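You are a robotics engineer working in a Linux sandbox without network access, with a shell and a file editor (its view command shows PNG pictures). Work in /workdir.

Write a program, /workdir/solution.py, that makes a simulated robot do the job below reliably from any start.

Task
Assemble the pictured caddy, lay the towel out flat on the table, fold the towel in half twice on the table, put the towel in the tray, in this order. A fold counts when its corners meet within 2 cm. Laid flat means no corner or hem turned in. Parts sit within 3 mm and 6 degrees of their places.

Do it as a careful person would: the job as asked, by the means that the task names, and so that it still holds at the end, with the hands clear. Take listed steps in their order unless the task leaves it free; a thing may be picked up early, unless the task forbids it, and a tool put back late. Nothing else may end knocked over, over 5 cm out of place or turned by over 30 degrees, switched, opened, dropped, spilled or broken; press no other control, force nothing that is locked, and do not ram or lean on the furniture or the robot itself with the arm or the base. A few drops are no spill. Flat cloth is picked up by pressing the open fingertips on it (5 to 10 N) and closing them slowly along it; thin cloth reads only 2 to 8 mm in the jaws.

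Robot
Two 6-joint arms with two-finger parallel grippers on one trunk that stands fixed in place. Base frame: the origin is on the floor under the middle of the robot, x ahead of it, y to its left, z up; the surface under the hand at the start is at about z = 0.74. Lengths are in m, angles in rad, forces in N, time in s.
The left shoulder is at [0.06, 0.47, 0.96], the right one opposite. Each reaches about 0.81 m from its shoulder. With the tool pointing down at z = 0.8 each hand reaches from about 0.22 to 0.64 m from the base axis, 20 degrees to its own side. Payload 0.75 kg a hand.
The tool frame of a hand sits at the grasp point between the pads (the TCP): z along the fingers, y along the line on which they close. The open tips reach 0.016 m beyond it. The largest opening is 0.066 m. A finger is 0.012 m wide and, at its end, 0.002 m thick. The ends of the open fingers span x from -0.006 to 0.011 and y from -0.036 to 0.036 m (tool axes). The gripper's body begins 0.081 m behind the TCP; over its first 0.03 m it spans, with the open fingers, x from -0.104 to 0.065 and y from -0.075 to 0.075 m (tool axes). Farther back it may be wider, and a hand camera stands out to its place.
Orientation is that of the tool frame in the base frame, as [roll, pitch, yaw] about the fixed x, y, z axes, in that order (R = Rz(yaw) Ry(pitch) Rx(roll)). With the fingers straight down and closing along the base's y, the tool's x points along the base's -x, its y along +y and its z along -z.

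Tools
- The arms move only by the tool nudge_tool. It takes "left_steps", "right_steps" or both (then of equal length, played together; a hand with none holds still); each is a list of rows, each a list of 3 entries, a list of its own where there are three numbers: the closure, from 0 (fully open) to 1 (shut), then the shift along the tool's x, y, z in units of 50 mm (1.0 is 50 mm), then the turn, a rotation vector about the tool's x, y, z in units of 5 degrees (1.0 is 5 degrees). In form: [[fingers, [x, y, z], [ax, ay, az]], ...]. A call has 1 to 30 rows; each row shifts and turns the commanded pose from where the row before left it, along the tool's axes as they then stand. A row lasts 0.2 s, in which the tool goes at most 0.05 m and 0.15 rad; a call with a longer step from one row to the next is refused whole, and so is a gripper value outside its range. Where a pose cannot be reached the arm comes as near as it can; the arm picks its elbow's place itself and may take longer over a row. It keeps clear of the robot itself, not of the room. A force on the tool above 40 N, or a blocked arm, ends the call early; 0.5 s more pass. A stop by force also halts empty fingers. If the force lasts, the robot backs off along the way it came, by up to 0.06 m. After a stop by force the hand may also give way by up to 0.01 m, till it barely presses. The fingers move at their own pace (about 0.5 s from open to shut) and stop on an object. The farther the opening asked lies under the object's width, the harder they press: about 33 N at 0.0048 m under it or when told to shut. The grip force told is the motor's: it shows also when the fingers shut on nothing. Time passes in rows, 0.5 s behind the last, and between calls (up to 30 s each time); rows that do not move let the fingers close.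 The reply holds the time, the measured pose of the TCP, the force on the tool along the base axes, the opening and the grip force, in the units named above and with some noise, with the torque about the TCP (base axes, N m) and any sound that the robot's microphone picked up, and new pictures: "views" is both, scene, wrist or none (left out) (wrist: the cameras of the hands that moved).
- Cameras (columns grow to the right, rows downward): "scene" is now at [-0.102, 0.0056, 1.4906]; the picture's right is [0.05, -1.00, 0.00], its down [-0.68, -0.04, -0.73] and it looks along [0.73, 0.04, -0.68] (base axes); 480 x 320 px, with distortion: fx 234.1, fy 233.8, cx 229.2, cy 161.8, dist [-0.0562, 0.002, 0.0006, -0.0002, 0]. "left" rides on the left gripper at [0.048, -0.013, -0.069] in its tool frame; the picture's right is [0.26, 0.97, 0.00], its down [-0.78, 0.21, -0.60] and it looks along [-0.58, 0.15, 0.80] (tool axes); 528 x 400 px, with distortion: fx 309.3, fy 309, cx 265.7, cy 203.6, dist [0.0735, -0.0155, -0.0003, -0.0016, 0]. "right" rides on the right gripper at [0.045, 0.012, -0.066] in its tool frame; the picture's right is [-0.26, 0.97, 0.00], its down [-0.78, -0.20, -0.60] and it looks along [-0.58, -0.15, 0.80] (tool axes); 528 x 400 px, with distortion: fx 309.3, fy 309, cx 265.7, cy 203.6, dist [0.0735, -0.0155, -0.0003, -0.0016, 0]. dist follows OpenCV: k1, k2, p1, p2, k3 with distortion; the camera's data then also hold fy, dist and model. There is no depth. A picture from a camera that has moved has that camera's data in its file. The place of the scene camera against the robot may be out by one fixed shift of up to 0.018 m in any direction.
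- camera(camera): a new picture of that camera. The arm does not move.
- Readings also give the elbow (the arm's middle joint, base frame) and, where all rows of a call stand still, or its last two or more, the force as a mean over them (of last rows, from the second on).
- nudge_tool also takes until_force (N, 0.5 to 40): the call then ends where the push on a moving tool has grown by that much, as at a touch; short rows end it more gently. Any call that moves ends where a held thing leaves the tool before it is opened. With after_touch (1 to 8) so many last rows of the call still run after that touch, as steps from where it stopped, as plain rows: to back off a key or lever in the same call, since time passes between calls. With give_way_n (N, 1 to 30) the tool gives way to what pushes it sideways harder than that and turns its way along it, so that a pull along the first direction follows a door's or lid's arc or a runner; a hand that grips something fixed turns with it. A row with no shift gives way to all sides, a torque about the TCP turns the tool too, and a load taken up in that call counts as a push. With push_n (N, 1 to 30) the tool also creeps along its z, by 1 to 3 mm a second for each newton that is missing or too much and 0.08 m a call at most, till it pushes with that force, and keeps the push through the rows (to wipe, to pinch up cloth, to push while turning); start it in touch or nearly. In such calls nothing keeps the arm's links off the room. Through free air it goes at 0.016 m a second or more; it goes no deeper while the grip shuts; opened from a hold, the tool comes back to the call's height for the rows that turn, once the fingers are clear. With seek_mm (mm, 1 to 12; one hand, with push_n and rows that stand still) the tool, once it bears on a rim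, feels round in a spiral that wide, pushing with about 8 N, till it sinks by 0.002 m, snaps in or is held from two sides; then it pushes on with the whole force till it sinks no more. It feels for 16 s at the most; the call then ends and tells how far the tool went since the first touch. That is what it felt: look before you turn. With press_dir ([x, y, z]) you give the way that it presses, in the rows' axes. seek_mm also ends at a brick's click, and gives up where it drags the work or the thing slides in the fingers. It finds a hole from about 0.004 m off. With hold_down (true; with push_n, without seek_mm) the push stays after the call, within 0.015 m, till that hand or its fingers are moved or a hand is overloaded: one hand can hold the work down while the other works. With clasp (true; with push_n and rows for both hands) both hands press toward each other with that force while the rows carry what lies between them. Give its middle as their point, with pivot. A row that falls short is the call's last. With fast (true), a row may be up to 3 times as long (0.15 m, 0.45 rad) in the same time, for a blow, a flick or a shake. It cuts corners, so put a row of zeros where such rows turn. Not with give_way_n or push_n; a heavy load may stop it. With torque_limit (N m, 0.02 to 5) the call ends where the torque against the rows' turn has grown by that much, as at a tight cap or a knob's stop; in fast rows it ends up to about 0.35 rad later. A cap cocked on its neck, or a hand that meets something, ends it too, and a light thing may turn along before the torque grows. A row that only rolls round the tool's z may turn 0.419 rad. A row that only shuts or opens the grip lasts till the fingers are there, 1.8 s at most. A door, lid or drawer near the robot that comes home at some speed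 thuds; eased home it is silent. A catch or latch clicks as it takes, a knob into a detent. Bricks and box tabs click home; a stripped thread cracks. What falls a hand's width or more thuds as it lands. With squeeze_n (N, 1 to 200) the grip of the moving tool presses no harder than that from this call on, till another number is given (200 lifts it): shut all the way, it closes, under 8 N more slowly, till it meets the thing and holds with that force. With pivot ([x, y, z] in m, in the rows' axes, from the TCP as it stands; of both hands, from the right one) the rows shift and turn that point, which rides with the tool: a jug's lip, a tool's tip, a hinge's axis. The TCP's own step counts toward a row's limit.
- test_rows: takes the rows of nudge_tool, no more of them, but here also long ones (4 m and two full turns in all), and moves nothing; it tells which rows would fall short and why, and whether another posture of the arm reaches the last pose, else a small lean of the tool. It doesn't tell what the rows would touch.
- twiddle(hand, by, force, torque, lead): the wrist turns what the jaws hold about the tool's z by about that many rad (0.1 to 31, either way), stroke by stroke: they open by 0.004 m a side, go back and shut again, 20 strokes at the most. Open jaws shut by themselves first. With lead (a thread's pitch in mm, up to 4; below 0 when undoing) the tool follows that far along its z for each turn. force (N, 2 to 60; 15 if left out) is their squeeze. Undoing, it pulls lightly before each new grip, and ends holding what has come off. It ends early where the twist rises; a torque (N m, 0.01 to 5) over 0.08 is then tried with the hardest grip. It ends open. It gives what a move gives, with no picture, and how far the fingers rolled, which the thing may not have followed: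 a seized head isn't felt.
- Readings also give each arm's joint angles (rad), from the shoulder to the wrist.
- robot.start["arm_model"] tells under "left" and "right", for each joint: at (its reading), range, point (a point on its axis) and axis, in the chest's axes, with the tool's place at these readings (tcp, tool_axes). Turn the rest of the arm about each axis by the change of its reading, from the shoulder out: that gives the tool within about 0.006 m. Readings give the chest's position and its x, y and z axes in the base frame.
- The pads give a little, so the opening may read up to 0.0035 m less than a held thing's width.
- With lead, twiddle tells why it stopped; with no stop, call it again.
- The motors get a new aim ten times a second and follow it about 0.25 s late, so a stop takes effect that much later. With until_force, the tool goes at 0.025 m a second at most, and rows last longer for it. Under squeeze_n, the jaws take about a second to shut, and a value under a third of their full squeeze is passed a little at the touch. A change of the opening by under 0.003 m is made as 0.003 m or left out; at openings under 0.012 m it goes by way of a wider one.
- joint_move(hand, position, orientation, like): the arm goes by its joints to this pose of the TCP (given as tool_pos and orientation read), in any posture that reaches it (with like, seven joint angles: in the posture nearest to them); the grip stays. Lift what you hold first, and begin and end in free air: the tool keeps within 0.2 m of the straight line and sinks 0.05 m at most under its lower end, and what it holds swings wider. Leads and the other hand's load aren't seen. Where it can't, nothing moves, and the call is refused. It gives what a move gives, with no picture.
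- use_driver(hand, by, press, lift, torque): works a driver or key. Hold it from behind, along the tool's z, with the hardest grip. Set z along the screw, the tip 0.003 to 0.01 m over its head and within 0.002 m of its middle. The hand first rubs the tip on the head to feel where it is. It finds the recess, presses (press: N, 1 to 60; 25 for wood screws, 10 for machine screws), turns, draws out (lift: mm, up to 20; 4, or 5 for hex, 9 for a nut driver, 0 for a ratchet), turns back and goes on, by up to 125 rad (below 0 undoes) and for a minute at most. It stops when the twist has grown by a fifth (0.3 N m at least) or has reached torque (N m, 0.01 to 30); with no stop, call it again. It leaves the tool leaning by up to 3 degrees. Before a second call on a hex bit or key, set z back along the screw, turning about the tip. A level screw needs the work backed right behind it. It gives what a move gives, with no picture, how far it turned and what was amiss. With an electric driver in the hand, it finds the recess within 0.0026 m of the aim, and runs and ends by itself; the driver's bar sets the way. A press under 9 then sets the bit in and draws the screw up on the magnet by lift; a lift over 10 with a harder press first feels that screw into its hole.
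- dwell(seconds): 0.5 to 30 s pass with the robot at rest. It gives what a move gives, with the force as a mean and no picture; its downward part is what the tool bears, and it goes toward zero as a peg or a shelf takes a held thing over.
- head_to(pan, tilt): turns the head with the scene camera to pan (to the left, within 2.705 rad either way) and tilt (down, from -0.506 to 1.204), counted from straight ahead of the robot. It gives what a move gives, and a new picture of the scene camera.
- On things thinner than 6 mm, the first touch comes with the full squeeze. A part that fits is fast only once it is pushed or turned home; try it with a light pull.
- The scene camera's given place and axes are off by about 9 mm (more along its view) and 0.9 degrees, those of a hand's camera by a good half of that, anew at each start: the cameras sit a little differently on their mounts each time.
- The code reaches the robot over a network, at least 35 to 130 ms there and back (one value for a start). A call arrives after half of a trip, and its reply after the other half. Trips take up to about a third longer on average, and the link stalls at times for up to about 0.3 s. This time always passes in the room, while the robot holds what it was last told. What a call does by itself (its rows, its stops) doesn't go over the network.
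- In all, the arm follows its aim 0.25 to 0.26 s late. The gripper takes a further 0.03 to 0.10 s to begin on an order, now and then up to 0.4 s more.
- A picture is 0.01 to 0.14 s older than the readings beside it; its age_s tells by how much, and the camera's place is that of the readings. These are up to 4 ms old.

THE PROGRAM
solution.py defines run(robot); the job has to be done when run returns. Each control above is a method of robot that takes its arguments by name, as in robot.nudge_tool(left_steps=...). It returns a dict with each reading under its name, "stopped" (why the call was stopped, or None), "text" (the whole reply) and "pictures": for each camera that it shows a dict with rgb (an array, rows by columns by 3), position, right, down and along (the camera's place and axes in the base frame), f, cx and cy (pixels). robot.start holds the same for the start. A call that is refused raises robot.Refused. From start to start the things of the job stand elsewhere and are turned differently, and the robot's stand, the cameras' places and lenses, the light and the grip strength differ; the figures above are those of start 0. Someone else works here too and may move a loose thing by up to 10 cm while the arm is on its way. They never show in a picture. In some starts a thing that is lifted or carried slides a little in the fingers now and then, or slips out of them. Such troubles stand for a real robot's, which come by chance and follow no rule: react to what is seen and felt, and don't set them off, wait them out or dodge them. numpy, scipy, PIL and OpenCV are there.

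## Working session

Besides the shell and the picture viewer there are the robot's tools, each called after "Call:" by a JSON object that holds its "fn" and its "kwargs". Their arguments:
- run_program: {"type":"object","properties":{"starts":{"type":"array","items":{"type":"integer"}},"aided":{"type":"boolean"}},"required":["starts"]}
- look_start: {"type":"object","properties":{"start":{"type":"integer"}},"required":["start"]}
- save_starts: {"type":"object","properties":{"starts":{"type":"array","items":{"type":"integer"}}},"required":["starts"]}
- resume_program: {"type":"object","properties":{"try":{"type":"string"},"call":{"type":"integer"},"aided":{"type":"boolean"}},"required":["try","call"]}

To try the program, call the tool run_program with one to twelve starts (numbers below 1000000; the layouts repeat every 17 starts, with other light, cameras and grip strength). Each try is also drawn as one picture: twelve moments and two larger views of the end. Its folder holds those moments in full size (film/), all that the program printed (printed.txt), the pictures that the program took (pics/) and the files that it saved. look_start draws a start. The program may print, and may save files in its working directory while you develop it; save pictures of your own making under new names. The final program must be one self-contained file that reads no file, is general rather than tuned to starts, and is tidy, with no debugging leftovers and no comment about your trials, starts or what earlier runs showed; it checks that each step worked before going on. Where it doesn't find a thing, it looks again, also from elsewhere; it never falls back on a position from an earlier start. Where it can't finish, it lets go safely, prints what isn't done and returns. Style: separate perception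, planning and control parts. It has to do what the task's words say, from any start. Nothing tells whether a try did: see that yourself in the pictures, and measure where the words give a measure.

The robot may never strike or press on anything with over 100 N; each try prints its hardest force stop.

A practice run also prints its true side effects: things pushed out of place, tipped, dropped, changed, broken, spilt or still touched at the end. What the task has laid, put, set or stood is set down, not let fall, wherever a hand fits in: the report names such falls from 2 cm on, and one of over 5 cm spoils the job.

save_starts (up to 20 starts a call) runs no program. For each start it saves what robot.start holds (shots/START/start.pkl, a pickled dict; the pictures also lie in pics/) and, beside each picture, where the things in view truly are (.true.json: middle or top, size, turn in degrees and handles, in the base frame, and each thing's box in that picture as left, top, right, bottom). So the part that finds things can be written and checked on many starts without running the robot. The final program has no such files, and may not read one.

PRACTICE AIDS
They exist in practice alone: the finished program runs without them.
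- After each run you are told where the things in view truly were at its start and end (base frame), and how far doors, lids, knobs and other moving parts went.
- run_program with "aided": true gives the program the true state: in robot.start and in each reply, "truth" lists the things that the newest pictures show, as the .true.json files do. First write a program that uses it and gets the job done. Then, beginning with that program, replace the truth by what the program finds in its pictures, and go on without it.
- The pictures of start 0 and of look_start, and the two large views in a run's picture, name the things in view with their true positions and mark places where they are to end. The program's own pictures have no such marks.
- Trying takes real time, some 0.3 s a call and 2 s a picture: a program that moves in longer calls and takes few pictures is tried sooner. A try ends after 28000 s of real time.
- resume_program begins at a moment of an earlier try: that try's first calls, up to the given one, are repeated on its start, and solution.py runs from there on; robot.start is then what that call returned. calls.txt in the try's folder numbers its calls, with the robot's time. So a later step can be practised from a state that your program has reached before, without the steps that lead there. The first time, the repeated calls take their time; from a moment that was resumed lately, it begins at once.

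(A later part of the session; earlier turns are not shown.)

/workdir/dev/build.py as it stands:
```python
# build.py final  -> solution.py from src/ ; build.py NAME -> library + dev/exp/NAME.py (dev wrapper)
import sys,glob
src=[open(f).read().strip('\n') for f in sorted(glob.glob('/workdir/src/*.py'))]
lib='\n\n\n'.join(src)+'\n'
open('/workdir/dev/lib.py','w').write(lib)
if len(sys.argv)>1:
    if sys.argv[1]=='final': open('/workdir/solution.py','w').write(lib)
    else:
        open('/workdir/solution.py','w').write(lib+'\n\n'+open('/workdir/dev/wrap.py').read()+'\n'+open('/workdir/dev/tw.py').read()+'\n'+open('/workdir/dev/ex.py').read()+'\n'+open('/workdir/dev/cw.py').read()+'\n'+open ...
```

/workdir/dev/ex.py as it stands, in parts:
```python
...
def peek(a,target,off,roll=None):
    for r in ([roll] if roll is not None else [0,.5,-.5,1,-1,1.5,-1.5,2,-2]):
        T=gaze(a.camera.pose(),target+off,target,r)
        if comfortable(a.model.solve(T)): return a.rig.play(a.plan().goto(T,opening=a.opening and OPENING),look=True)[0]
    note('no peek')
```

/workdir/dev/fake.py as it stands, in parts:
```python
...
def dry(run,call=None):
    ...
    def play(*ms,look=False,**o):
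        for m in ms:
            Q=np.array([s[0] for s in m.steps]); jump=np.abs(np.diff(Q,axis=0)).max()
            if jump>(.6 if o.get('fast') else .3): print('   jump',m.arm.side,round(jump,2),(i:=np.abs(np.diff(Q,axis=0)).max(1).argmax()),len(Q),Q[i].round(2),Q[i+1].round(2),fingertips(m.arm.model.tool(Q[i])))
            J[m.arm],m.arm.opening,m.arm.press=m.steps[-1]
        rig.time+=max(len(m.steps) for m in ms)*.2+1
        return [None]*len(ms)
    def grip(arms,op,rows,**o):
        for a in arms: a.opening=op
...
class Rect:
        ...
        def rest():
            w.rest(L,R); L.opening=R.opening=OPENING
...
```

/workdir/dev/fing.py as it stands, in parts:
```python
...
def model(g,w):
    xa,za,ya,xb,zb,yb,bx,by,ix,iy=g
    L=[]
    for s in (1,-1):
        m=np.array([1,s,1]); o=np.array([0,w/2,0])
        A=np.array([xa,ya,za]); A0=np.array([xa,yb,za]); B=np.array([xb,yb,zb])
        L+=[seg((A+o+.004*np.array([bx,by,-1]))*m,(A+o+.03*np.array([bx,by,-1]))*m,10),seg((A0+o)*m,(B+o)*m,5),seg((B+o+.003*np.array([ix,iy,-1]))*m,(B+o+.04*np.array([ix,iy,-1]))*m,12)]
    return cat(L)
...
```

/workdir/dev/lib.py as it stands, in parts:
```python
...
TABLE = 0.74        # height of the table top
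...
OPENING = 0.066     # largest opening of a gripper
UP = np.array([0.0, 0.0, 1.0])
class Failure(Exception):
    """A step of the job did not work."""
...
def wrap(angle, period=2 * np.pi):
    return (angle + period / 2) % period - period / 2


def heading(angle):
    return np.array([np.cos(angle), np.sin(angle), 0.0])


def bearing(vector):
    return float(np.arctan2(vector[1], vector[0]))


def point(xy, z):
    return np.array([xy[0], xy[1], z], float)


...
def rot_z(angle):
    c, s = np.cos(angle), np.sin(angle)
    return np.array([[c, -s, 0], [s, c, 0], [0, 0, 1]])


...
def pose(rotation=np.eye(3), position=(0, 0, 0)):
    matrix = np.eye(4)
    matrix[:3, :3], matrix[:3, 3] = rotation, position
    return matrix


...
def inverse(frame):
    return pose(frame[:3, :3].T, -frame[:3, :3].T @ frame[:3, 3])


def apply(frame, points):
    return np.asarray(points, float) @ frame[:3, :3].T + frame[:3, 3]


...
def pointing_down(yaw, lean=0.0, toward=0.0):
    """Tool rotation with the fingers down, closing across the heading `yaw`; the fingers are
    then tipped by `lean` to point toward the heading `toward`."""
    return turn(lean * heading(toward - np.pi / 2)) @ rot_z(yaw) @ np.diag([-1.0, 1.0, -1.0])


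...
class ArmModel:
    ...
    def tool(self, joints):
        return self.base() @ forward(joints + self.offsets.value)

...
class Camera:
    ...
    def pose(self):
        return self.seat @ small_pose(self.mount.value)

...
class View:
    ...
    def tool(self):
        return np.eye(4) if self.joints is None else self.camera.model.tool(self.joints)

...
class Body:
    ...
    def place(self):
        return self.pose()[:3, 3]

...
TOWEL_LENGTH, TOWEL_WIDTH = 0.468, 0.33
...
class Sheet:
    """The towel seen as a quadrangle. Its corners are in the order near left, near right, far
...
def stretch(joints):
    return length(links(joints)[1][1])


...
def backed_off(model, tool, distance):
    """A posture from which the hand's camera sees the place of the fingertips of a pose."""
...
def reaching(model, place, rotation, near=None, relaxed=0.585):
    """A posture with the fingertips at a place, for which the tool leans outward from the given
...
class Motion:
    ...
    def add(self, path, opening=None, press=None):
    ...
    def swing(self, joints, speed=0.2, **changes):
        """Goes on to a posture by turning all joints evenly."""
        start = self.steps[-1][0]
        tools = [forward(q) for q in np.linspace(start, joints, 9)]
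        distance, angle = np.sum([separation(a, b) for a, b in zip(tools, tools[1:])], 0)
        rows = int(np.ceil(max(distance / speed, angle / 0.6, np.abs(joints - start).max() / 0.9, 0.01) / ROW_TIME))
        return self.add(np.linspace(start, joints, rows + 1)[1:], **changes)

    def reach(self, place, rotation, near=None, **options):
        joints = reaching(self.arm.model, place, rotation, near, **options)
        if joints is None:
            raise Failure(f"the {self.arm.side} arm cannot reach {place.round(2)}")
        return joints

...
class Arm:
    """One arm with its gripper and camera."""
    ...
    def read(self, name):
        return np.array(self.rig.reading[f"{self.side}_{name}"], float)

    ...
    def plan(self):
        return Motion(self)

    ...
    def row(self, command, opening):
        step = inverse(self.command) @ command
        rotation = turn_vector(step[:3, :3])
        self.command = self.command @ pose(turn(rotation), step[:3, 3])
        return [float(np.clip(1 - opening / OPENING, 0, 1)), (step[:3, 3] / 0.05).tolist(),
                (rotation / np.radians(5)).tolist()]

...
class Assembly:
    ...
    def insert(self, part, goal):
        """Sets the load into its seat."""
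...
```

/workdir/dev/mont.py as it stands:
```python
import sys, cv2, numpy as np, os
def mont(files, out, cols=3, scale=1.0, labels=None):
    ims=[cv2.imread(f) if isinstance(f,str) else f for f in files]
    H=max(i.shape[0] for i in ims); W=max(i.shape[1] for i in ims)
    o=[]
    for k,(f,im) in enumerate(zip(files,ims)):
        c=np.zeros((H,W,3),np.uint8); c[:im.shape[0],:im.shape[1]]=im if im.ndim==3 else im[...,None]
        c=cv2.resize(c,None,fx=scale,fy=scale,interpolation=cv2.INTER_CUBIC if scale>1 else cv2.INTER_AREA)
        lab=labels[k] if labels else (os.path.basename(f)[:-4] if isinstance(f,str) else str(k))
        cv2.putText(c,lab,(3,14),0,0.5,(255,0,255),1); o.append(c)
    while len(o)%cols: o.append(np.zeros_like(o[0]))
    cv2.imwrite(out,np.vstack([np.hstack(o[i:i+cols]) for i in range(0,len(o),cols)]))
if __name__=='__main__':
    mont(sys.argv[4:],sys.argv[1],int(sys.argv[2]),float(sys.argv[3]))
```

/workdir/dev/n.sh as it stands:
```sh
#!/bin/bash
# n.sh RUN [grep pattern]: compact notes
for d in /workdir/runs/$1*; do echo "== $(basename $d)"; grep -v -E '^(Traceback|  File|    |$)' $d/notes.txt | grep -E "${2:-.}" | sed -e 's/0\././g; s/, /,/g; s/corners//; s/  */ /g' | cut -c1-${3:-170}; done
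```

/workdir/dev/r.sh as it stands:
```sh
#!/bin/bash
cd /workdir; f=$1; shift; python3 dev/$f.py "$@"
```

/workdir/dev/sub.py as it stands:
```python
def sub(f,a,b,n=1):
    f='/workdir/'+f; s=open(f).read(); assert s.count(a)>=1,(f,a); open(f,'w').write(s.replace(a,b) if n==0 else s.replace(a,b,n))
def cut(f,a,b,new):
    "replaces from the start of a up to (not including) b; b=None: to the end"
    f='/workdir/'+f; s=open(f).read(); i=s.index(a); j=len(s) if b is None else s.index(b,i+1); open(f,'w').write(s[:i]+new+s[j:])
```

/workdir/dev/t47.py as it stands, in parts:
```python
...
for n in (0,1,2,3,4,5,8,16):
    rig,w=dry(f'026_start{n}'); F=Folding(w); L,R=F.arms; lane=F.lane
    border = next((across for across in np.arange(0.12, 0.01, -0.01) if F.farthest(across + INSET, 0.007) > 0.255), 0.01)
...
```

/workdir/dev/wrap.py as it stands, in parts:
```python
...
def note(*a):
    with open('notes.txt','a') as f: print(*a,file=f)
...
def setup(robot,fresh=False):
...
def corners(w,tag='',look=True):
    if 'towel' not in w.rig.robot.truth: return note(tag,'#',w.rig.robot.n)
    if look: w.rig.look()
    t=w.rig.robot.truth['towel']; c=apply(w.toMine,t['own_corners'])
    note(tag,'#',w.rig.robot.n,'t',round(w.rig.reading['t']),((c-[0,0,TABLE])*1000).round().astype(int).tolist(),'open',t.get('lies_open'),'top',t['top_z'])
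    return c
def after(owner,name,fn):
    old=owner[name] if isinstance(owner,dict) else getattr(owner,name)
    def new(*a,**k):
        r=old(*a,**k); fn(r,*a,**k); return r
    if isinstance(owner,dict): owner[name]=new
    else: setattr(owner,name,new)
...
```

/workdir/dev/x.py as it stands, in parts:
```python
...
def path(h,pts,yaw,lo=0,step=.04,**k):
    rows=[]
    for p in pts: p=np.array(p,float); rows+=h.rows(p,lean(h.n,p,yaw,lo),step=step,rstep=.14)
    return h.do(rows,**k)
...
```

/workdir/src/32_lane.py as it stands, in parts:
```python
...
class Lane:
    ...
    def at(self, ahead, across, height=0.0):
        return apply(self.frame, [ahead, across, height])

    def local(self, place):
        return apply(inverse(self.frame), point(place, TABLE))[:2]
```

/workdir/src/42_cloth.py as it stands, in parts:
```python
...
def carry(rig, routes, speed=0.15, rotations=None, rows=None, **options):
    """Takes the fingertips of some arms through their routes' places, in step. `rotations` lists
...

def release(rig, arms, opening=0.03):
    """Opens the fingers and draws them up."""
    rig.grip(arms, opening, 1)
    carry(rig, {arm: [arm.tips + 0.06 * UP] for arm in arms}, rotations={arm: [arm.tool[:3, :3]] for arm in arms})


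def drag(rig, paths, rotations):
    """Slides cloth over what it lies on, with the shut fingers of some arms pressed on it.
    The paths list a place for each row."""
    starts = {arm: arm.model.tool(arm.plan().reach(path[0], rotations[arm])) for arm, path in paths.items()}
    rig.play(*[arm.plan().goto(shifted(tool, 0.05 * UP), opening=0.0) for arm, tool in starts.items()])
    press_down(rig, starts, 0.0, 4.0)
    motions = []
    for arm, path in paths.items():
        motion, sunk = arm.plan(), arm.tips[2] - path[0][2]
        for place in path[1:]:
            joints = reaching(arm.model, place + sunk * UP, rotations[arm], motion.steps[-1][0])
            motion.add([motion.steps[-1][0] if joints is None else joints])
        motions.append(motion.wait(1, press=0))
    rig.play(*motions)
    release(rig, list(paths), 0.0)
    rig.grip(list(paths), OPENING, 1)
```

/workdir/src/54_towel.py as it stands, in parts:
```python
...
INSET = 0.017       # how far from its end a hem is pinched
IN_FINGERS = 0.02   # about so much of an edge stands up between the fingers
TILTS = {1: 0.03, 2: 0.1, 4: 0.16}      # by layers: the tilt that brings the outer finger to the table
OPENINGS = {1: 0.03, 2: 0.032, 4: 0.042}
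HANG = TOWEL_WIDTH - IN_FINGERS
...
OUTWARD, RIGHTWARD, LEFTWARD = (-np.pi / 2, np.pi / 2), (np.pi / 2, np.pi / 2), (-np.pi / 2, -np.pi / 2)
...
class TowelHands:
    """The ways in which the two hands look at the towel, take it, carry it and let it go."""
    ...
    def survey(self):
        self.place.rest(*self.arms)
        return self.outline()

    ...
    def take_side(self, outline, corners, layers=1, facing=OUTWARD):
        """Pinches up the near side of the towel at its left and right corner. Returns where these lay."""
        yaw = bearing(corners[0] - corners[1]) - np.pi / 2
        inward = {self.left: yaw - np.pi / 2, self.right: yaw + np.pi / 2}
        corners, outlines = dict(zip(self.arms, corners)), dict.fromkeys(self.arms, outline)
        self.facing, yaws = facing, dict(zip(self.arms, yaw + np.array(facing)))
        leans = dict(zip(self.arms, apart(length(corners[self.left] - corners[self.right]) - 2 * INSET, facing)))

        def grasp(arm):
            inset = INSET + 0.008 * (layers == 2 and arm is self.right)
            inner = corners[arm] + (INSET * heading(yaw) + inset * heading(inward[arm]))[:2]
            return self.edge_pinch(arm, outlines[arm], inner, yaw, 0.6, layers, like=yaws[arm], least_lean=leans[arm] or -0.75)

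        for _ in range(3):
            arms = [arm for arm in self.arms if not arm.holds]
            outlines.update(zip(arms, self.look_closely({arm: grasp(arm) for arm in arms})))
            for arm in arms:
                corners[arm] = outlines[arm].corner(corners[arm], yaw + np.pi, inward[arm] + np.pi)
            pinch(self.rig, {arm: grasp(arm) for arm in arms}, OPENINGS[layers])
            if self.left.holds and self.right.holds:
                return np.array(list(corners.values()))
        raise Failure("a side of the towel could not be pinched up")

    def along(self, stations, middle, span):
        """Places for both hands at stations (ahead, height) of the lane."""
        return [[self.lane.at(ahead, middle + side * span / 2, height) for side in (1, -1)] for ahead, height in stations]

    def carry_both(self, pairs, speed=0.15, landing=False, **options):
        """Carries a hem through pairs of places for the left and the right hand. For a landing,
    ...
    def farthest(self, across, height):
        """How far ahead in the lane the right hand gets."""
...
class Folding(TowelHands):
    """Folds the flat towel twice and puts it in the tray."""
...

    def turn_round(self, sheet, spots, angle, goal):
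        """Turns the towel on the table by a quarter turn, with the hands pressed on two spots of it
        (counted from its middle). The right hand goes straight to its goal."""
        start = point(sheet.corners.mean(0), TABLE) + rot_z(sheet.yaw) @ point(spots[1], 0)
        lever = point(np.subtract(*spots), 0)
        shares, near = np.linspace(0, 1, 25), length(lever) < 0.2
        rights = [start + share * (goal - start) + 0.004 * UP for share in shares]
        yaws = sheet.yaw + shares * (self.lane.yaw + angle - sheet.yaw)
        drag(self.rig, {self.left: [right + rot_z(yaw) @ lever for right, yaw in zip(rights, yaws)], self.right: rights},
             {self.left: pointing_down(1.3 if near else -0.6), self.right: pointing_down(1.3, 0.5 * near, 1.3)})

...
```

```bash
cd /workdir; cat dev/sub.py
python3 - <<'E'
import sys; sys.path.insert(0,'dev')
from sub import *
f='src/42_cloth.py'
cut(f,'def release(rig','def drag(rig','''def release(rig, arms, opening=0.03):
    """Opens the fingers and draws them up."""
    rig.grip(arms, opening, 1)
    shift_hands(rig, arms, 0.06 * UP)


def shift_hands(rig, arms, shift, speed=0.15):
    carry(rig, {arm: [arm.tips + shift] for arm in arms}, speed, {arm: [arm.tool[:3, :3]] for arm in arms})


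def smooth_out(rig, arms, outward):
    """Lets go of an edge so that the fingers lay down what has stood up between them."""
    rig.grip(arms, 0.014, 2)
    shift_hands(rig, arms, 0.025 * outward + 0.004 * UP, 0.05)
    release(rig, arms, 0.014)


''')
sub(f,'''    The paths list a place for each row."""
    starts = {arm: arm.model.tool(arm.plan().reach(path[0], rotations[arm])) for arm, path in paths.items()}''','''    The paths list a place for each row, and `rotations` the tool's rotation there."""
    starts = {arm: arm.model.tool(arm.plan().reach(path[0], rotations[arm][0])) for arm, path in paths.items()}''')
sub(f,'''        for place in path[1:]:
            joints = reaching(arm.model, place + sunk * UP, rotations[arm], motion.steps[-1][0])''','''        for place, rotation in zip(path[1:], rotations[arm][1:]):
            joints = reaching(arm.model, place + sunk * UP, rotation, motion.steps[-1][0])''')
f='src/54_towel.py'
sub(f,'TILTS = {1: 0.03, 2: 0.1, 4: 0.16}','TILTS = {1: 0.03, 2: 0.1, 4: 0.14}')
sub(f,'OPENINGS = {1: 0.03, 2: 0.032, 4: 0.042}','OPENINGS = {1: 0.03, 2: 0.032, 4: 0.04}\nTHINNEST = {1: 0.001, 2: 0.001, 4: 0.0035}  # the least that the jaws read with all layers in them')
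sub(f,'inset = INSET + 0.008 * (layers == 2 and arm is self.right)','inset = INSET + 0.008 * (layers > 1 and arm is self.right)')
sub(f,'''            if self.left.holds and self.right.holds:
                return np.array(list(corners.values()))
''','''            if missed := [arm for arm in self.arms if arm.width < THINNEST[layers]]:
                smooth_out(self.rig, missed, -heading(yaw))
            else:
                return np.array(list(corners.values()))
''')
s=open(f).read(); i=s.index('    def turn_round(self')
s=s[:i]+'''    def turn_round(self, sheet, spots, goal, rotations):
        """Turns the towel on the table clockwise by a quarter turn, with the hands pressed on two
        spots of it (counted from its middle). The right hand goes straight to its goal.
        `rotations` gives those of both tools for a bearing from the right hand to the left."""
        start = point(sheet.corners.mean(0), TABLE) + rot_z(sheet.yaw) @ point(spots[1], 0)
        shares = np.linspace(0, 1, 25)
        rights = [start + share * (goal - start) + 0.004 * UP for share in shares]
        yaws = sheet.yaw + shares * (self.lane.yaw - np.pi / 2 - sheet.yaw)
        levers = [rot_z(yaw) @ point(np.subtract(*spots), 0) for yaw in yaws]
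        drag(self.rig, {self.left: np.add(rights, levers), self.right: rights},
             dict(zip(self.arms, zip(*[rotations(bearing(lever)) for lever in levers]))))

    def turn_strip(self, sheet):
        """Turns the once folded towel lengthwise. The left hand presses as near to its end as it
        can follow, and the towel ends as far left as the right hand can fold it."""
        border = next((across for across in np.arange(0.12, 0.01, -0.01) if self.farthest(across + INSET, 0.007) > 0.255), 0.01)
        goal, rotation = self.lane.at(0.07, border + 0.047), pointing_down(-0.6)
        for lever in np.arange(0.38, 0.25, -0.005):
            joints = reaching(self.left.model, goal + rot_z(self.lane.yaw) @ [lever, 0.035, 0], rotation)
            if joints is not None and stretch(joints) < 0.594:
                break
        self.turn_round(sheet, ([0.0, lever - 0.19], [0.035, -0.19]), goal, lambda _: (rotation, pointing_down(1.3)))

    def turn_packet(self, sheet):
        """Turns the twice folded towel so that its open long side lies near the robot."""
        self.turn_round(sheet, ([-0.08, 0.05], [0.08, -0.05]), self.lane.at(0.075, 0.075),
                        lambda way: [pointing_down(yaw, 0.25, yaw) for yaw in (way - np.pi, way)])

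    def put_in_tray(self, sheet):
        """Lifts the folded towel by its open long side, turns it along the tray, swings its closed
        side over to the tray's right wall and lays it down from there."""
        self.take_side(sheet.outline, sheet.corners[:2], 4, LEFTWARD)
        tray, span, height = self.place.tray.pose(), self.span - 0.002, TOWEL_WIDTH / 2 + 0.03
        ahead, middle = self.lane.local((self.left.tips + self.right.tips) / 2)
        self.carry_both(self.along([(ahead + 0.025, 0.07), (ahead + 0.08, height)], middle, span), 0.1)

        def over(y, z):
            return np.array([apply(tray, [side * span / 2 - 0.012, y, z]) for side in (-1, 1)])

        far = next((y for y in np.arange(-0.06, 0.08, 0.005) if self.within_reach(over(y, height))), None)
        if far is None:
            raise Failure("the tray is out of reach")
        self.carry_both(wheeling([arm.tips for arm in self.arms], over(far + 0.14, height)))
        self.carry_both([over(far + 0.14, height), over(far, height), over(far, height - 0.06), over(max(far, 0.04), 0.06)],
                        rows=(4, 2, 1, 2), fast=True)
        self.carry_both([over(0.06, 0.03), over(0.075, 0.012)], 0.1)
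        smooth_out(self.rig, self.arms, tray[:3, 1])

    def within_reach(self, pair):
        yaw = bearing(pair[0] - pair[1]) - np.pi / 2
        postures = [reaching(arm.model, place, pointing_down(yaw + facing)) for arm, place, facing in zip(self.arms, pair, self.facing)]
        return all(joints is not None and stretch(joints) < 0.593 for joints in postures)
'''
open(f,'w').write(s)
f='src/32_lane.py'
s=open(f).read()+'''

def wheeling(start, end, steps=4):
    """Pairs of places that lead from one pair to another as if both hands held a rod."""
    start, end = np.array(start), np.array(end)
    arm, angle = (start[0] - start[1]) / 2, wrap(bearing(end[0] - end[1]) - bearing(start[0] - start[1]))
    between = [(1 - share) * start.mean(0) + share * end.mean(0) + np.outer([1, -1], rot_z(share * angle) @ arm)
               for share in np.arange(1, steps) / steps]
    return between + [end]
'''
open(f,'w').write(s)
E
cat > dev/exp/w6.py <<'E'
after(TowelHands,'carry_both',lambda r,s,*a,**k:corners(W,'  carried'))
after(globals(),'smooth_out',lambda *a:corners(W,'  wiped'))
@guarded
def run(robot):
    rig,w=setup(robot); F=Folding(w)
    sheet=Sheet(F.survey())
    if sheet.sides[0]<.2: F.turn_packet(sheet); sheet=Sheet(F.survey())
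    F.put_in_tray(sheet); w.rest(*F.arms); corners(w,'free')
    rig.grip([rig.right],OPENING,1); peek(rig.right,w.tray.place-[.05,0,0],np.array([-.08,-.05,.25]))
    w.rest(rig.left,rig.right); note(rig.robot.truth['tray']['centre'])
E
python3 dev/build.py w6
cat > dev/t51.py <<'E'
from fake import *
for n in (sys.argv[1:] or (0,1,2,3,4,5,8,16)):
    rig,w=dry(f'026_start{n}'); F=Folding(w); L,R=F.arms; lane=F.lane; cur=[None]
    def closely(s,poses):
        rig.play(*[a.plan().swing(backed_off(a.model,T,.12),.25,opening=OPENING) for a,T in poses.items()]); return [cur[0]]*len(poses)
    TowelHands.look_closely=closely; Arm.width=property(lambda s:max(.0045,s.opening))
    def show(tag): print('  ',tag,round(rig.time),[(apply(inverse(w.tray.pose()),a.tips).round(3).tolist(),round(np.degrees(np.arccos(min(1,-a.tool[2,2])))),round(a.joints[5],2)) for a in (L,R)])
    c = next((across for across in np.arange(0.12, 0.01, -0.01) if F.farthest(across + INSET, 0.007) > 0.255), 0.01)
    print('==',n,round(c,2)); oc=F.carry_both
    def cb(*a,**k): oc(*a,**k); show('carry')
    F.carry_both=cb
    try:
        F.turn_packet(sheet(lane,.035,.27,c,c+.17)); w.rest(L,R)
        s=sheet(lane,.04,.21,.037,.272); cur[0]=s.outline; F.put_in_tray(s); show('end')
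    except Failure as e: print('FAIL',e)
E
dev/r.sh t51
```

```text
def sub(f,a,b,n=1):
    f='/workdir/'+f; s=open(f).read(); assert s.count(a)>=1,(f,a); open(f,'w').write(s.replace(a,b) if n==0 else s.replace(a,b,n))
def cut(f,a,b,new):
    "replaces from the start of a up to (not including) b; b=None: to the end"
    f='/workdir/'+f; s=open(f).read(); i=s.index(a); j=len(s) if b is None else s.index(b,i+1); open(f,'w').write(s[:i]+new+s[j:])
== 0 0.08
FAIL the right arm cannot reach [0.47 0.13 0.74]
== 1 0.01
FAIL the right arm cannot reach [0.53 0.08 0.74]
== 2 0.09
FAIL the right arm cannot reach [0.48 0.12 0.74]
== 3 0.01
FAIL the right arm cannot reach [0.48 0.15 0.74]
== 4 0.01
FAIL the right arm cannot reach [0.48 0.13 0.74]
== 5 0.11
FAIL the right arm cannot reach [0.53 0.1  0.74]
== 8 0.05
FAIL the right arm cannot reach [0.48 0.12 0.74]
== 16 0.11
FAIL the right arm cannot reach [0.53 0.09 0.74]
```

```bash
cd /workdir; python3 - <<'E'
import sys; sys.path.insert(0,'dev')
from sub import *
f='src/54_towel.py'
sub(f,'''([-0.08, 0.05], [0.08, -0.05]), self.lane.at(0.075, 0.075),
                        lambda way: [pointing_down(yaw, 0.25, yaw) for yaw in (way - np.pi, way)])''','''([-0.085, 0.05], [0.06, -0.05]), self.lane.at(0.075, 0.09),
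                        lambda way: [pointing_down(yaw, 0.35, yaw) for yaw in (way - np.pi, 1.3)])''')
E
python3 dev/build.py w6; dev/r.sh t51 | cut -c1-150
```

```text
== 0 0.08
FAIL the left arm cannot reach [0.31 0.23 0.74]
== 1 0.01
   jump left 0.33 0 11 [-0.61  0.34  2.26  0.42  0.39  0.49] [-0.55  0.32  2.16  0.13  0.53  0.82] [0.369 0.289 0.759]
   carry 38 [([0.006, 0.442, 0.195], 1, np.float64(1.14)), ([-0.037, 0.255, 0.195], 34, np.float64(2.51))]
   carry 42 [([-0.108, 0.09, 0.195], 28, np.float64(-1.25)), ([0.084, 0.09, 0.195], 38, np.float64(0.41))]
FAIL the left arm cannot reach [ 0.45 -0.22  0.94]
== 2 0.09
FAIL the left arm cannot reach [0.31 0.22 0.74]
== 3 0.01
FAIL the right arm cannot reach [0.46 0.15 0.74]
== 4 0.01
FAIL the left arm cannot reach [0.31 0.23 0.74]
== 5 0.11
   jump left 0.42 0 7 [-0.78  0.27  2.35  2.2   0.08 -2.37] [-0.78  0.35  2.35  2.62  0.15 -2.79] [0.36  0.196 0.794]
   carry 38 [([-0.172, 0.435, 0.195], 3, np.float64(1.02)), ([-0.139, 0.249, 0.195], 18, np.float64(2.44))]
   carry 42 [([-0.106, 0.155, 0.195], 35, np.float64(-0.78)), ([0.082, 0.155, 0.195], 37, np.float64(0.69))]
FAIL the left arm cannot reach [ 0.44 -0.22  0.94]
== 8 0.05
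   jump left 1.06 0 7 [-0.79  0.17  2.44  1.09  0.13 -1.37] [-0.79  0.26  2.45  2.15  0.14 -2.43] [0.319 0.219 0.794]
   jump left 0.42 0 11 [-0.71  0.27  2.38  0.55  0.37  0.26] [-0.64  0.24  2.31  0.18  0.49  0.67] [0.325 0.289 0.759]
   carry 38 [([0.0, 0.433, 0.195], 3, np.float64(1.08)), ([-0.033, 0.248, 0.195], 30, np.float64(2.64))]
   carry 43 [([-0.106, 0.08, 0.195], 21, np.float64(-1.31)), ([0.082, 0.08, 0.195], 25, np.float64(0.58))]
   carry 46 [([-0.106, 0.04, 0.06], 24, np.float64(-1.36)), ([0.082, 0.04, 0.06], 13, np.float64(0.52))]
   carry 48 [([-0.106, 0.075, 0.012], 15, np.float64(-1.33)), ([0.082, 0.075, 0.012], 17, np.float64(0.57))]
   end 51 [([-0.106, 0.1, 0.076], 15, np.float64(-1.31)), ([0.082, 0.1, 0.076], 22, np.float64(0.62))]
== 16 0.11
   jump left 0.76 3 26 [-0.76  0.44  2.16  0.24  0.21 -0.29] [-0.67  0.42  2.18 -0.26  0.21  0.46] [0.364 0.196 0.746]
   jump right 0.3 3 12 [ 0.98  0.87  1.03 -0.03  1.12  2.54] [ 0.97  1.    0.73 -0.02  1.41  2.54] [0.388 0.007 0.797]
   carry 37 [([-0.104, 0.459, 0.195], 1, np.float64(0.92)), ([-0.081, 0.269, 0.195], 16, np.float64(2.47))]
   carry 41 [([-0.108, 0.15, 0.195], 32, np.float64(-0.98)), ([0.084, 0.15, 0.195], 23, np.float64(0.69))]
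FAIL the left arm cannot reach [ 0.39 -0.22  0.8 ]
```

```bash
cd /workdir; python3 - <<'E'
import sys; sys.path.insert(0,'dev')
from sub import *
f='src/54_towel.py'
sub(f,'''self.lane.at(0.075, 0.09),
                        lambda way: [pointing_down(yaw, 0.35, yaw) for yaw in (way - np.pi, 1.3)])''','''self.lane.at(0.075, 0.09),
                        (pointing_down(1.3), pointing_down(1.3, 0.5, 1.3)))''')
sub(f,'lambda _: (rotation, pointing_down(1.3)))','(rotation, pointing_down(1.3)))')
sub(f,''' The right hand goes straight to its goal.
        `rotations` gives those of both tools for a bearing from the right hand to the left."""''',''' The right hand goes straight to its goal."""''')
sub(f,'''rights},
             dict(zip(self.arms, zip(*[rotations(bearing(lever)) for lever in levers]))))''','''rights}, dict(zip(self.arms, rotations)))''')
cut(f,'        def over(y, z):',None,'''        def over(y, z):
            """Places over the tray, as near to these as both hands get."""
            pairs = ([apply(tray, [side * span / 2 - 0.012, each, z]) for side in (-1, 1)] for each in np.arange(y, y + 0.12, 0.005))
            if (pair := next(filter(self.within_reach, pairs), None)) is None:
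                raise Failure("the tray is out of reach")
            return np.array(pair)

        far = over(-0.05, height)
        start = far + 0.14 * tray[:3, 1]
        self.carry_both(wheeling([arm.tips for arm in self.arms], start))
        self.carry_both([start, far, over(-0.05, height - 0.06), over(0.03, 0.06)], rows=(4, 2, 1, 2), fast=True)
        self.carry_both([over(0.06, 0.03), over(0.075, 0.012)], 0.1)
        smooth_out(self.rig, self.arms, tray[:3, 1])

    def within_reach(self, pair):
        yaw = bearing(pair[0] - pair[1]) - np.pi / 2
        postures = [reaching(arm.model, place, pointing_down(yaw + facing)) for arm, place, facing in zip(self.arms, pair, self.facing)]
        return all(joints is not None and stretch(joints) < 0.59 and joints[4] > 0.3 for joints in postures)
''')
f='src/42_cloth.py'
sub(f,''', and `rotations` the tool's rotation there."""
    starts = {arm: arm.model.tool(arm.plan().reach(path[0], rotations[arm][0]))''','''."""
    starts = {arm: arm.model.tool(arm.plan().reach(path[0], rotations[arm]))''')
sub(f,'''        for place, rotation in zip(path[1:], rotations[arm][1:]):
            joints = reaching(arm.model, place + sunk * UP, rotation, motion.steps[-1][0])''','''        for place in path[1:]:
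            joints = reaching(arm.model, place + sunk * UP, rotations[arm], motion.steps[-1][0])''')
E
sed -i 's/round(a.joints\[5\],2))/float(round(a.joints[5],2)))/' dev/t51.py
python3 dev/build.py w6; dev/r.sh t51 | cut -c1-150
```

```text
== 0 0.08
   jump left 0.4 0 11 [-0.81  0.28  2.35  0.61  0.36  0.2 ] [-0.74  0.25  2.28  0.27  0.47  0.6 ] [0.316 0.267 0.759]
   carry 36 [([-0.122, 0.452, 0.195], 3, 1.04), ([-0.102, 0.265, 0.195], 23, 2.6)]
   carry 40 [([-0.106, 0.09, 0.195], 25, -1.01), ([0.082, 0.09, 0.195], 16, 0.72)]
   carry 43 [([-0.106, 0.03, 0.06], 33, -1.1), ([0.082, 0.03, 0.06], 0, 0.64)]
   carry 46 [([-0.106, 0.075, 0.012], 22, -1.05), ([0.082, 0.075, 0.012], 6, 0.7)]
   end 49 [([-0.106, 0.1, 0.076], 22, -1.01), ([0.082, 0.1, 0.076], 11, 0.74)]
== 1 0.01
   jump left 0.33 0 11 [-0.61  0.34  2.26  0.42  0.39  0.49] [-0.55  0.32  2.16  0.13  0.53  0.82] [0.369 0.289 0.759]
   carry 36 [([0.006, 0.442, 0.195], 1, 1.14), ([-0.037, 0.255, 0.195], 34, 2.51)]
   carry 41 [([-0.108, 0.11, 0.195], 23, -1.23), ([0.084, 0.11, 0.195], 40, 0.44)]
   carry 44 [([-0.108, 0.03, 0.06], 37, -1.3), ([0.084, 0.03, 0.06], 24, 0.33)]
   carry 46 [([-0.108, 0.075, 0.012], 25, -1.27), ([0.084, 0.075, 0.012], 29, 0.4)]
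   end 50 [([-0.108, 0.1, 0.076], 25, -1.25), ([0.084, 0.1, 0.076], 33, 0.45)]
== 2 0.09
   jump left 0.37 0 11 [-0.87  0.31  2.32  0.61  0.37  0.15] [-0.8   0.27  2.25  0.29  0.47  0.52] [0.316 0.251 0.759]
   carry 37 [([-0.022, 0.438, 0.195], 3, 0.97), ([-0.023, 0.249, 0.195], 21, 2.47)]
   carry 41 [([-0.106, 0.09, 0.195], 20, -1.24), ([0.082, 0.09, 0.195], 9, 0.58)]
   carry 44 [([-0.106, 0.03, 0.06], 28, -1.31), ([0.082, 0.03, 0.06], 0, 0.5)]
   carry 46 [([-0.106, 0.075, 0.012], 16, -1.27), ([0.082, 0.075, 0.012], 0, 0.56)]
   end 50 [([-0.106, 0.1, 0.076], 16, -1.25), ([0.082, 0.1, 0.076], 3, 0.6)]
== 3 0.01
FAIL the right arm cannot reach [0.46 0.15 0.74]
== 4 0.01
   jump left 0.49 0 11 [-0.69  0.23  2.48  0.81  0.36  0.16] [-0.59  0.18  2.41  0.4   0.44  0.65] [0.319 0.339 0.759]
   carry 37 [([0.021, 0.421, 0.195], 3, 1.2), ([-0.003, 0.234, 0.195], 40, 2.64)]
   carry 42 [([-0.106, 0.09, 0.195], 4, -1.25), ([0.082, 0.09, 0.195], 29, 0.71)]
   carry 45 [([-0.106, 0.03, 0.06], 6, -1.3), ([0.082, 0.03, 0.06], 11, 0.64)]
   carry 47 [([-0.106, 0.075, 0.012], 4, -1.29), ([0.082, 0.075, 0.012], 18, 0.69)]
   end 50 [([-0.106, 0.1, 0.076], 4, -1.27), ([0.082, 0.1, 0.076], 24, 0.73)]
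== 5 0.11
   carry 36 [([-0.172, 0.435, 0.195], 3, 1.02), ([-0.139, 0.249, 0.195], 18, 2.44)]
   carry 40 [([-0.106, 0.175, 0.195], 30, -0.75), ([0.082, 0.175, 0.195], 40, 0.71)]
   carry 43 [([-0.106, 0.06, 0.06], 53, -1.02), ([0.082, 0.06, 0.06], 15, 0.58)]
   carry 46 [([-0.106, 0.095, 0.012], 43, -0.23), ([0.082, 0.095, 0.012], 19, 0.62)]
   end 49 [([-0.106, 0.12, 0.076], 43, -0.17), ([0.082, 0.12, 0.076], 24, 0.66)]
== 8 0.05
   jump left 0.42 0 11 [-0.71  0.27  2.38  0.55  0.37  0.26] [-0.64  0.24  2.31  0.18  0.49  0.67] [0.325 0.289 0.759]
   carry 36 [([0.0, 0.433, 0.195], 3, 1.08), ([-0.033, 0.248, 0.195], 30, 2.64)]
   carry 41 [([-0.106, 0.09, 0.195], 19, -1.3), ([0.082, 0.09, 0.195], 26, 0.59)]
   carry 44 [([-0.106, 0.03, 0.06], 28, -1.37), ([0.082, 0.03, 0.06], 11, 0.51)]
   carry 46 [([-0.106, 0.075, 0.012], 15, -1.33), ([0.082, 0.075, 0.012], 17, 0.57)]
   end 50 [([-0.106, 0.1, 0.076], 15, -1.31), ([0.082, 0.1, 0.076], 22, 0.62)]
== 16 0.11
   jump right 0.3 3 12 [ 0.98  0.87  1.03 -0.03  1.12  2.54] [ 0.97  1.    0.73 -0.02  1.41  2.54] [0.388 0.007 0.797]
   carry 36 [([-0.104, 0.459, 0.195], 1, 0.92), ([-0.081, 0.269, 0.195], 16, 2.47)]
   carry 40 [([-0.108, 0.17, 0.195], 29, -0.96), ([0.084, 0.17, 0.195], 26, 0.71)]
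   carry 43 [([-0.108, 0.05, 0.06], 54, -1.17), ([0.084, 0.05, 0.06], 0, 0.56)]
   carry 46 [([-0.108, 0.095, 0.012], 41, -0.43), ([0.084, 0.095, 0.012], 6, 0.62)]
   end 49 [([-0.108, 0.12, 0.076], 41, -0.39), ([0.084, 0.12, 0.076], 11, 0.66)]
```

```bash
cd /workdir; sed -i 's/(\[-0.085, 0.05\], \[0.06, -0.05\]), self.lane.at(0.075, 0.09)/([-0.08, 0.055], [0.045, -0.055]), self.lane.at(0.07, 0.1)/' src/54_towel.py; python3 dev/build.py w6; dev/r.sh t51 3 4 | cut -c1-150
```

```text
== 3 0.01
   jump left 0.51 0 11 [-0.64  0.23  2.49  0.76  0.4   0.16] [-0.53  0.17  2.43  0.35  0.45  0.67] [0.319 0.355 0.759]
   carry 37 [([-0.188, 0.401, 0.195], 3, 1.29), ([-0.136, 0.22, 0.195], 45, 2.66)]
   carry 41 [([-0.106, 0.09, 0.195], 4, -0.64), ([0.082, 0.09, 0.195], 34, 1.01)]
   carry 44 [([-0.106, 0.03, 0.06], 4, -0.73), ([0.082, 0.03, 0.06], 15, 0.96)]
   carry 46 [([-0.106, 0.075, 0.012], 4, -0.68), ([0.082, 0.075, 0.012], 25, 1.0)]
   end 50 [([-0.106, 0.1, 0.076], 4, -0.64), ([0.082, 0.1, 0.076], 32, 1.03)]
== 4 0.01
   jump left 0.49 0 11 [-0.69  0.23  2.48  0.81  0.36  0.16] [-0.59  0.18  2.41  0.4   0.44  0.65] [0.319 0.339 0.759]
   carry 37 [([0.021, 0.421, 0.195], 3, 1.2), ([-0.003, 0.234, 0.195], 40, 2.64)]
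   carry 42 [([-0.106, 0.09, 0.195], 4, -1.25), ([0.082, 0.09, 0.195], 29, 0.71)]
   carry 45 [([-0.106, 0.03, 0.06], 6, -1.3), ([0.082, 0.03, 0.06], 11, 0.64)]
   carry 47 [([-0.106, 0.075, 0.012], 4, -1.29), ([0.082, 0.075, 0.012], 18, 0.69)]
   end 50 [([-0.106, 0.1, 0.076], 4, -1.27), ([0.082, 0.1, 0.076], 24, 0.73)]
```

Call:
{"fn": "resume_program", "kwargs": {"try": "032_start1", "call": 187, "aided": true}}

```text
start 1: the program ran to its end; ended at 577 s after 53 calls; force stops 0; side effects: none; picture: runs/046_start1/film.png
truly, at the start (base frame, m): sink caddy middle [0.382, -0.482, 0.751], turned 73.0 degrees; soap grid middle [0.548, -0.432, 0.758], turned -6.0 degrees; brush cup middle [0.506, -0.5, 0.773], turned -93.0 degrees; olive soap middle [0.642, -0.377, 0.76], turned 99.0 degrees; pot brush middle [0.578, -0.516, 0.79], turned 177.0 degrees; towel middle [0.515, 0.301, 0.762], its own corners [[0.542, 0.238, 0.745], [0.424, 0.237, 0.741], [0.56, 0.283, 0.781], [0.676, 0.394, 0.741]], 25% lying open; table top [0.695, -0.36, 0.74], turned 90.0 degrees; towel tray top [0.542, -0.145, 0.744], turned -77.0 degrees; tray middle [0.542, -0.145, 0.754], turned -77.0 degrees; yellow soap board middle [0.556, -0.445, 0.744], turned -93.0 degrees
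truly, at the end (base frame, m): sink caddy middle [0.382, -0.482, 0.751], turned 73.0 degrees; soap grid middle [0.548, -0.432, 0.758], turned -6.0 degrees; brush cup middle [0.506, -0.5, 0.773], turned -93.0 degrees; olive soap middle [0.642, -0.377, 0.76], turned 99.0 degrees; pot brush middle [0.578, -0.516, 0.79], turned 177.0 degrees; towel middle [0.54, -0.126, 0.752], its own corners [[0.605, -0.031, 0.783], [0.638, -0.026, 0.745], [0.629, -0.033, 0.751], [0.627, -0.037, 0.759]], 27% lying open; table top [0.695, -0.36, 0.74], turned 90.0 degrees; towel tray top [0.542, -0.145, 0.744], turned -77.0 degrees
```

```bash
cd /workdir; dev/n.sh 046 '.' 220; cat dev/t16.py; ls runs/046_start1/pics; dev/r.sh t16 046 0 60 1 4
```

```text
== 046_start1
survey # 2 t 471 [[563,49,8],[571,67,11],[556,45,7],[564,49,1]] open .25 top .768
 sheet [177,236,172,240] yaw 0 flaw 7 blunt [4,4,6,6] ang [98,88,95,94] area .27
survey # 15 t 504 [[356,58,7],[375,53,12],[353,64,7],[357,56,1]] open .26 top .764
 sheet [251,173,233,179] yaw 8 flaw 11 blunt [4,2,7,6] ang [96,113,103,93] area .28
 pinch # 22 l at [339,275] axis 8 lean 8 w .0027 corner 2 [26,-204,4] [] moved [1,18]
 pinch # 22 r at [364,73] axis 8 lean 14 w .0035 corner 2 [0,-3,1] [[0,-5,5],[1,-25,2],[2,-10,0]] moved [6,19]
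 wiped # 27 t 526 [[381,73,25],[381,52,21],[381,75,21],[383,67,19]] open .25 top .772
 pinch # 34 l at [349,271] axis 8 lean 8 w .0043 corner 2 [18,-201,7] [] moved [3,17]
 carried # 36 t 542 [[452,73,197],[450,54,190],[453,76,194],[453,69,191]] open .1 top .967
 carried # 38 t 547 [[602,-23,208],[622,-20,221],[606,-21,206],[613,-20,211]] open .11 top .966
 carried # 40 t 550 [[619,-95,76],[641,-90,85],[623,-93,73],[631,-92,77]] open .21 top .831
 carried # 42 t 552 [[609,-52,26],[631,-47,36],[613,-50,23],[621,-49,27]] open .24 top .782
 wiped # 47 t 559 [[604,-30,43],[637,-25,5],[628,-32,11],[626,-36,19]] open .27 top .783
free # 50 t 566 [[604,-30,43],[637,-25,5],[628,-32,11],[626,-36,19]] open .27 top .783
[.542,-.145,.754]
wall 300 cpu 2
# t16.py RUN from to [scale] [cols]: scene pictures between calls
from d import *
ims=[]
for run in sys.argv[1].split(','):
  L=readlog(run); sc=float(sys.argv[4]) if len(sys.argv)>4 else 1
  for i in range(int(sys.argv[2]),min(len(L),int(sys.argv[3])+1)):
    p=L[i][2].get('pictures',{}).get('scene')
    if p:
        im=cv2.resize(np.ascontiguousarray(p['rgb'][50:270,70:390,::-1]),None,fx=sc,fy=sc,interpolation=cv2.INTER_CUBIC); cv2.putText(im,f'{i}',(2,12),0,.45,(255,0,255)); ims.append(im)
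tile(ims,int(sys.argv[5]) if len(sys.argv)>5 else 5)
224_scene.json
224_scene.png
225_scene.json
225_scene.png
226_scene.json
226_scene.png
240_scene.json
240_scene.png
242_left.json
242_left.png
242_right.json
242_right.png
247_scene.json
247_scene.png
252_scene.json
252_scene.png
253_left.json
253_left.png
259_scene.json
259_scene.png
261_scene.json
261_scene.png
263_scene.json
263_scene.png
265_scene.json
265_scene.png
267_scene.json
267_scene.png
272_scene.json
272_scene.png
275_scene.json
275_scene.png
277_right.json
277_right.png
```

View /workdir/view/a.png

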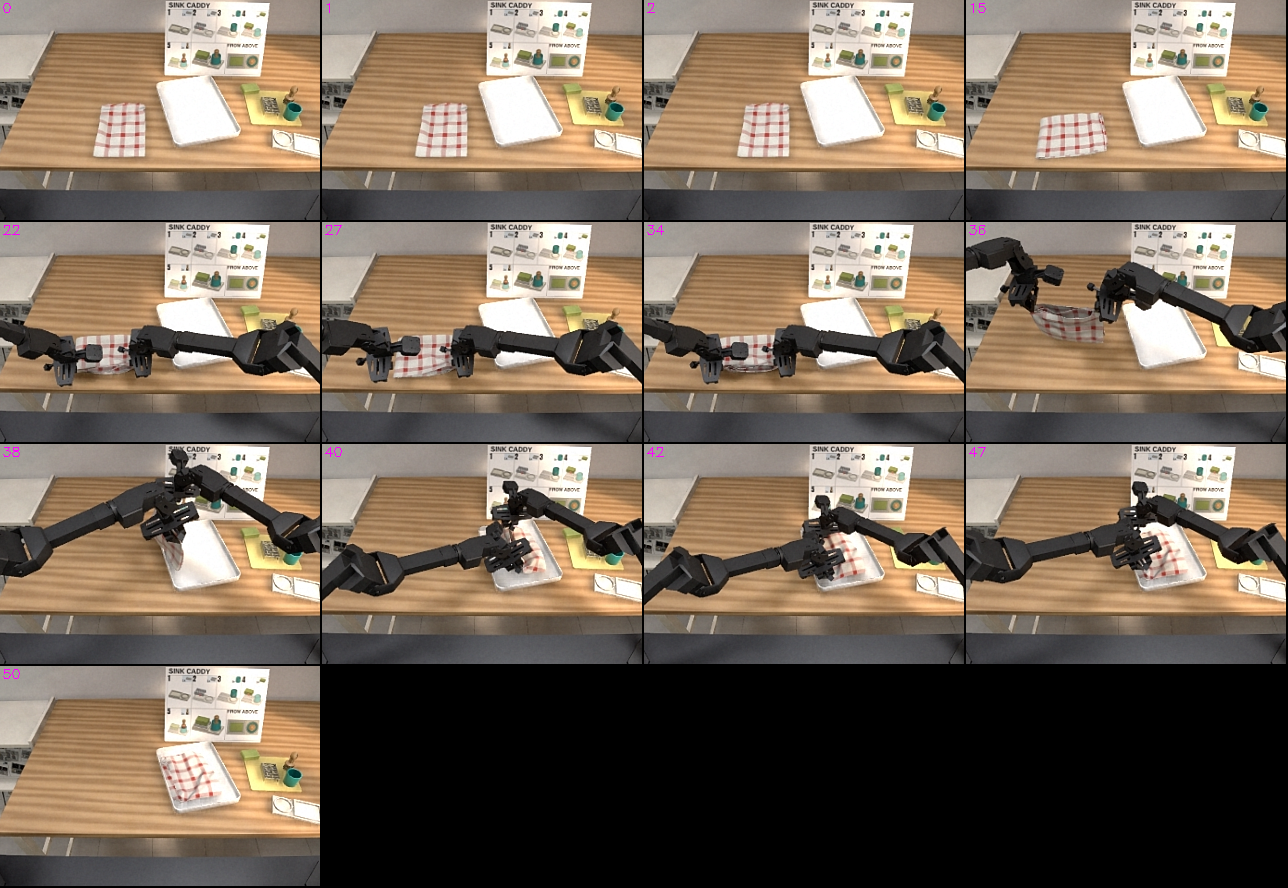

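```bash
cd /workdir; python3 dev/mont.py view/a.png 2 1.2 runs/046_start1/pics/{242_left,242_right,253_left,277_right}.png
```

```text
(no output)
```

View /workdir/view/a.png

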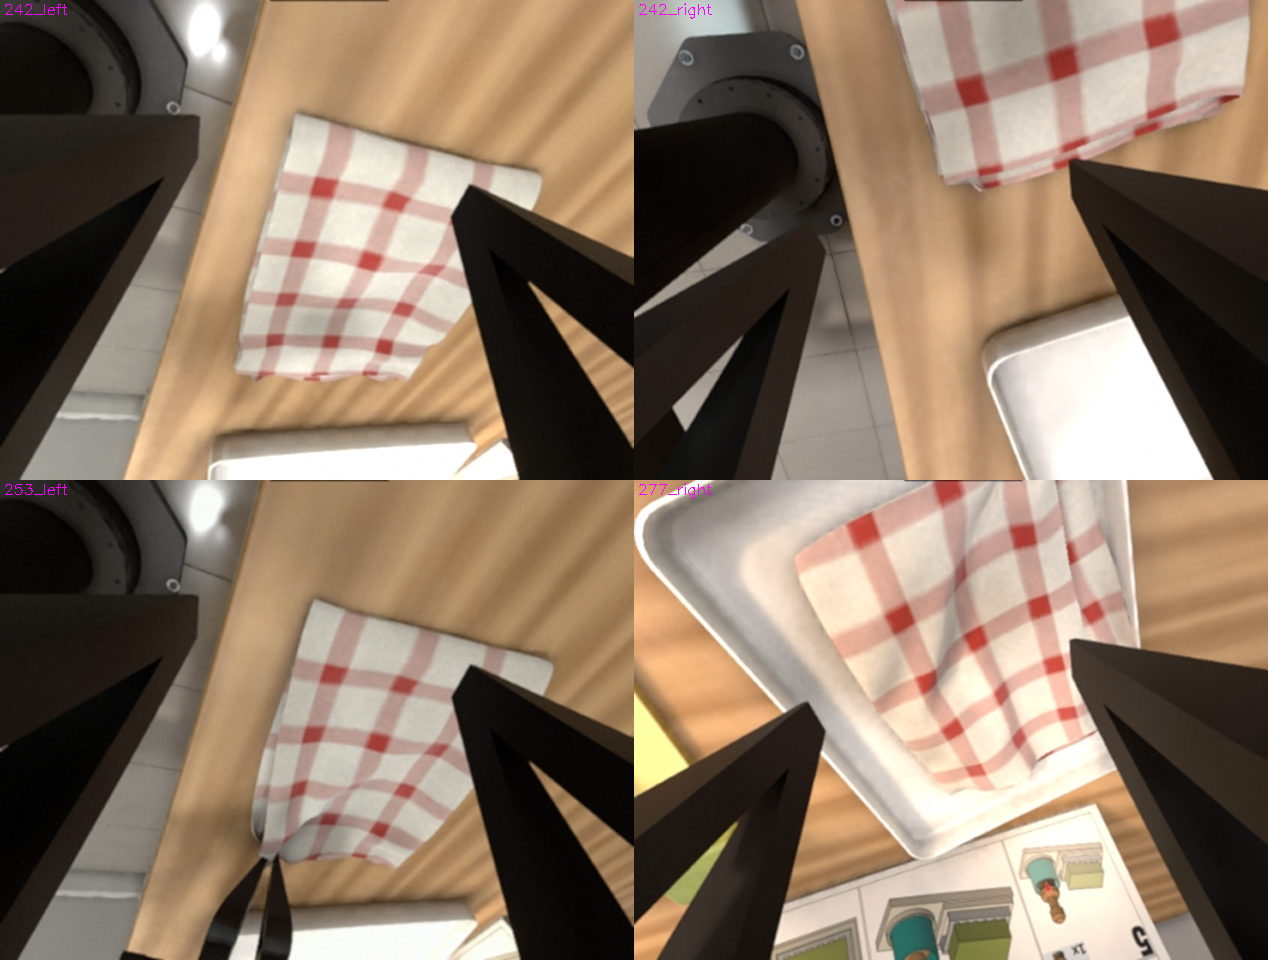

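```bash
cd /workdir; python3 - <<'E'
import cv2,numpy as np
a=cv2.imread('runs/046_start1/pics/253_left.png')[240:360,170:330]
b=cv2.imread('runs/046_start1/pics/242_right.png')[80:200,220:380]
c=cv2.imread('runs/046_start1/pics/275_scene.png')[115:205,215:335]
import glob
f=sorted(glob.glob('runs/046_start1/film/*')); print(f)
up=lambda i:cv2.resize(i,(640,480),interpolation=cv2.INTER_CUBIC)
d=cv2.imread(f[-1]); print(d.shape)
cv2.imwrite('view/a.png',np.vstack([np.hstack([up(a),up(b)]),np.hstack([up(c),up(d)])]))
E
```

```text
['runs/046_start1/film/00_471s.png', 'runs/046_start1/film/01_471s.png', 'runs/046_start1/film/02_472s.png', 'runs/046_start1/film/03_503s.png', 'runs/046_start1/film/04_504s.png', 'runs/046_start1/film/05_526s.png', 'runs/046_start1/film/06_538s.png', 'runs/046_start1/film/07_547s.png', 'runs/046_start1/film/08_550s.png', 'runs/046_start1/film/09_552s.png', 'runs/046_start1/film/10_566s.png', 'runs/046_start1/film/11_577s.png']
(400, 640, 3)
```

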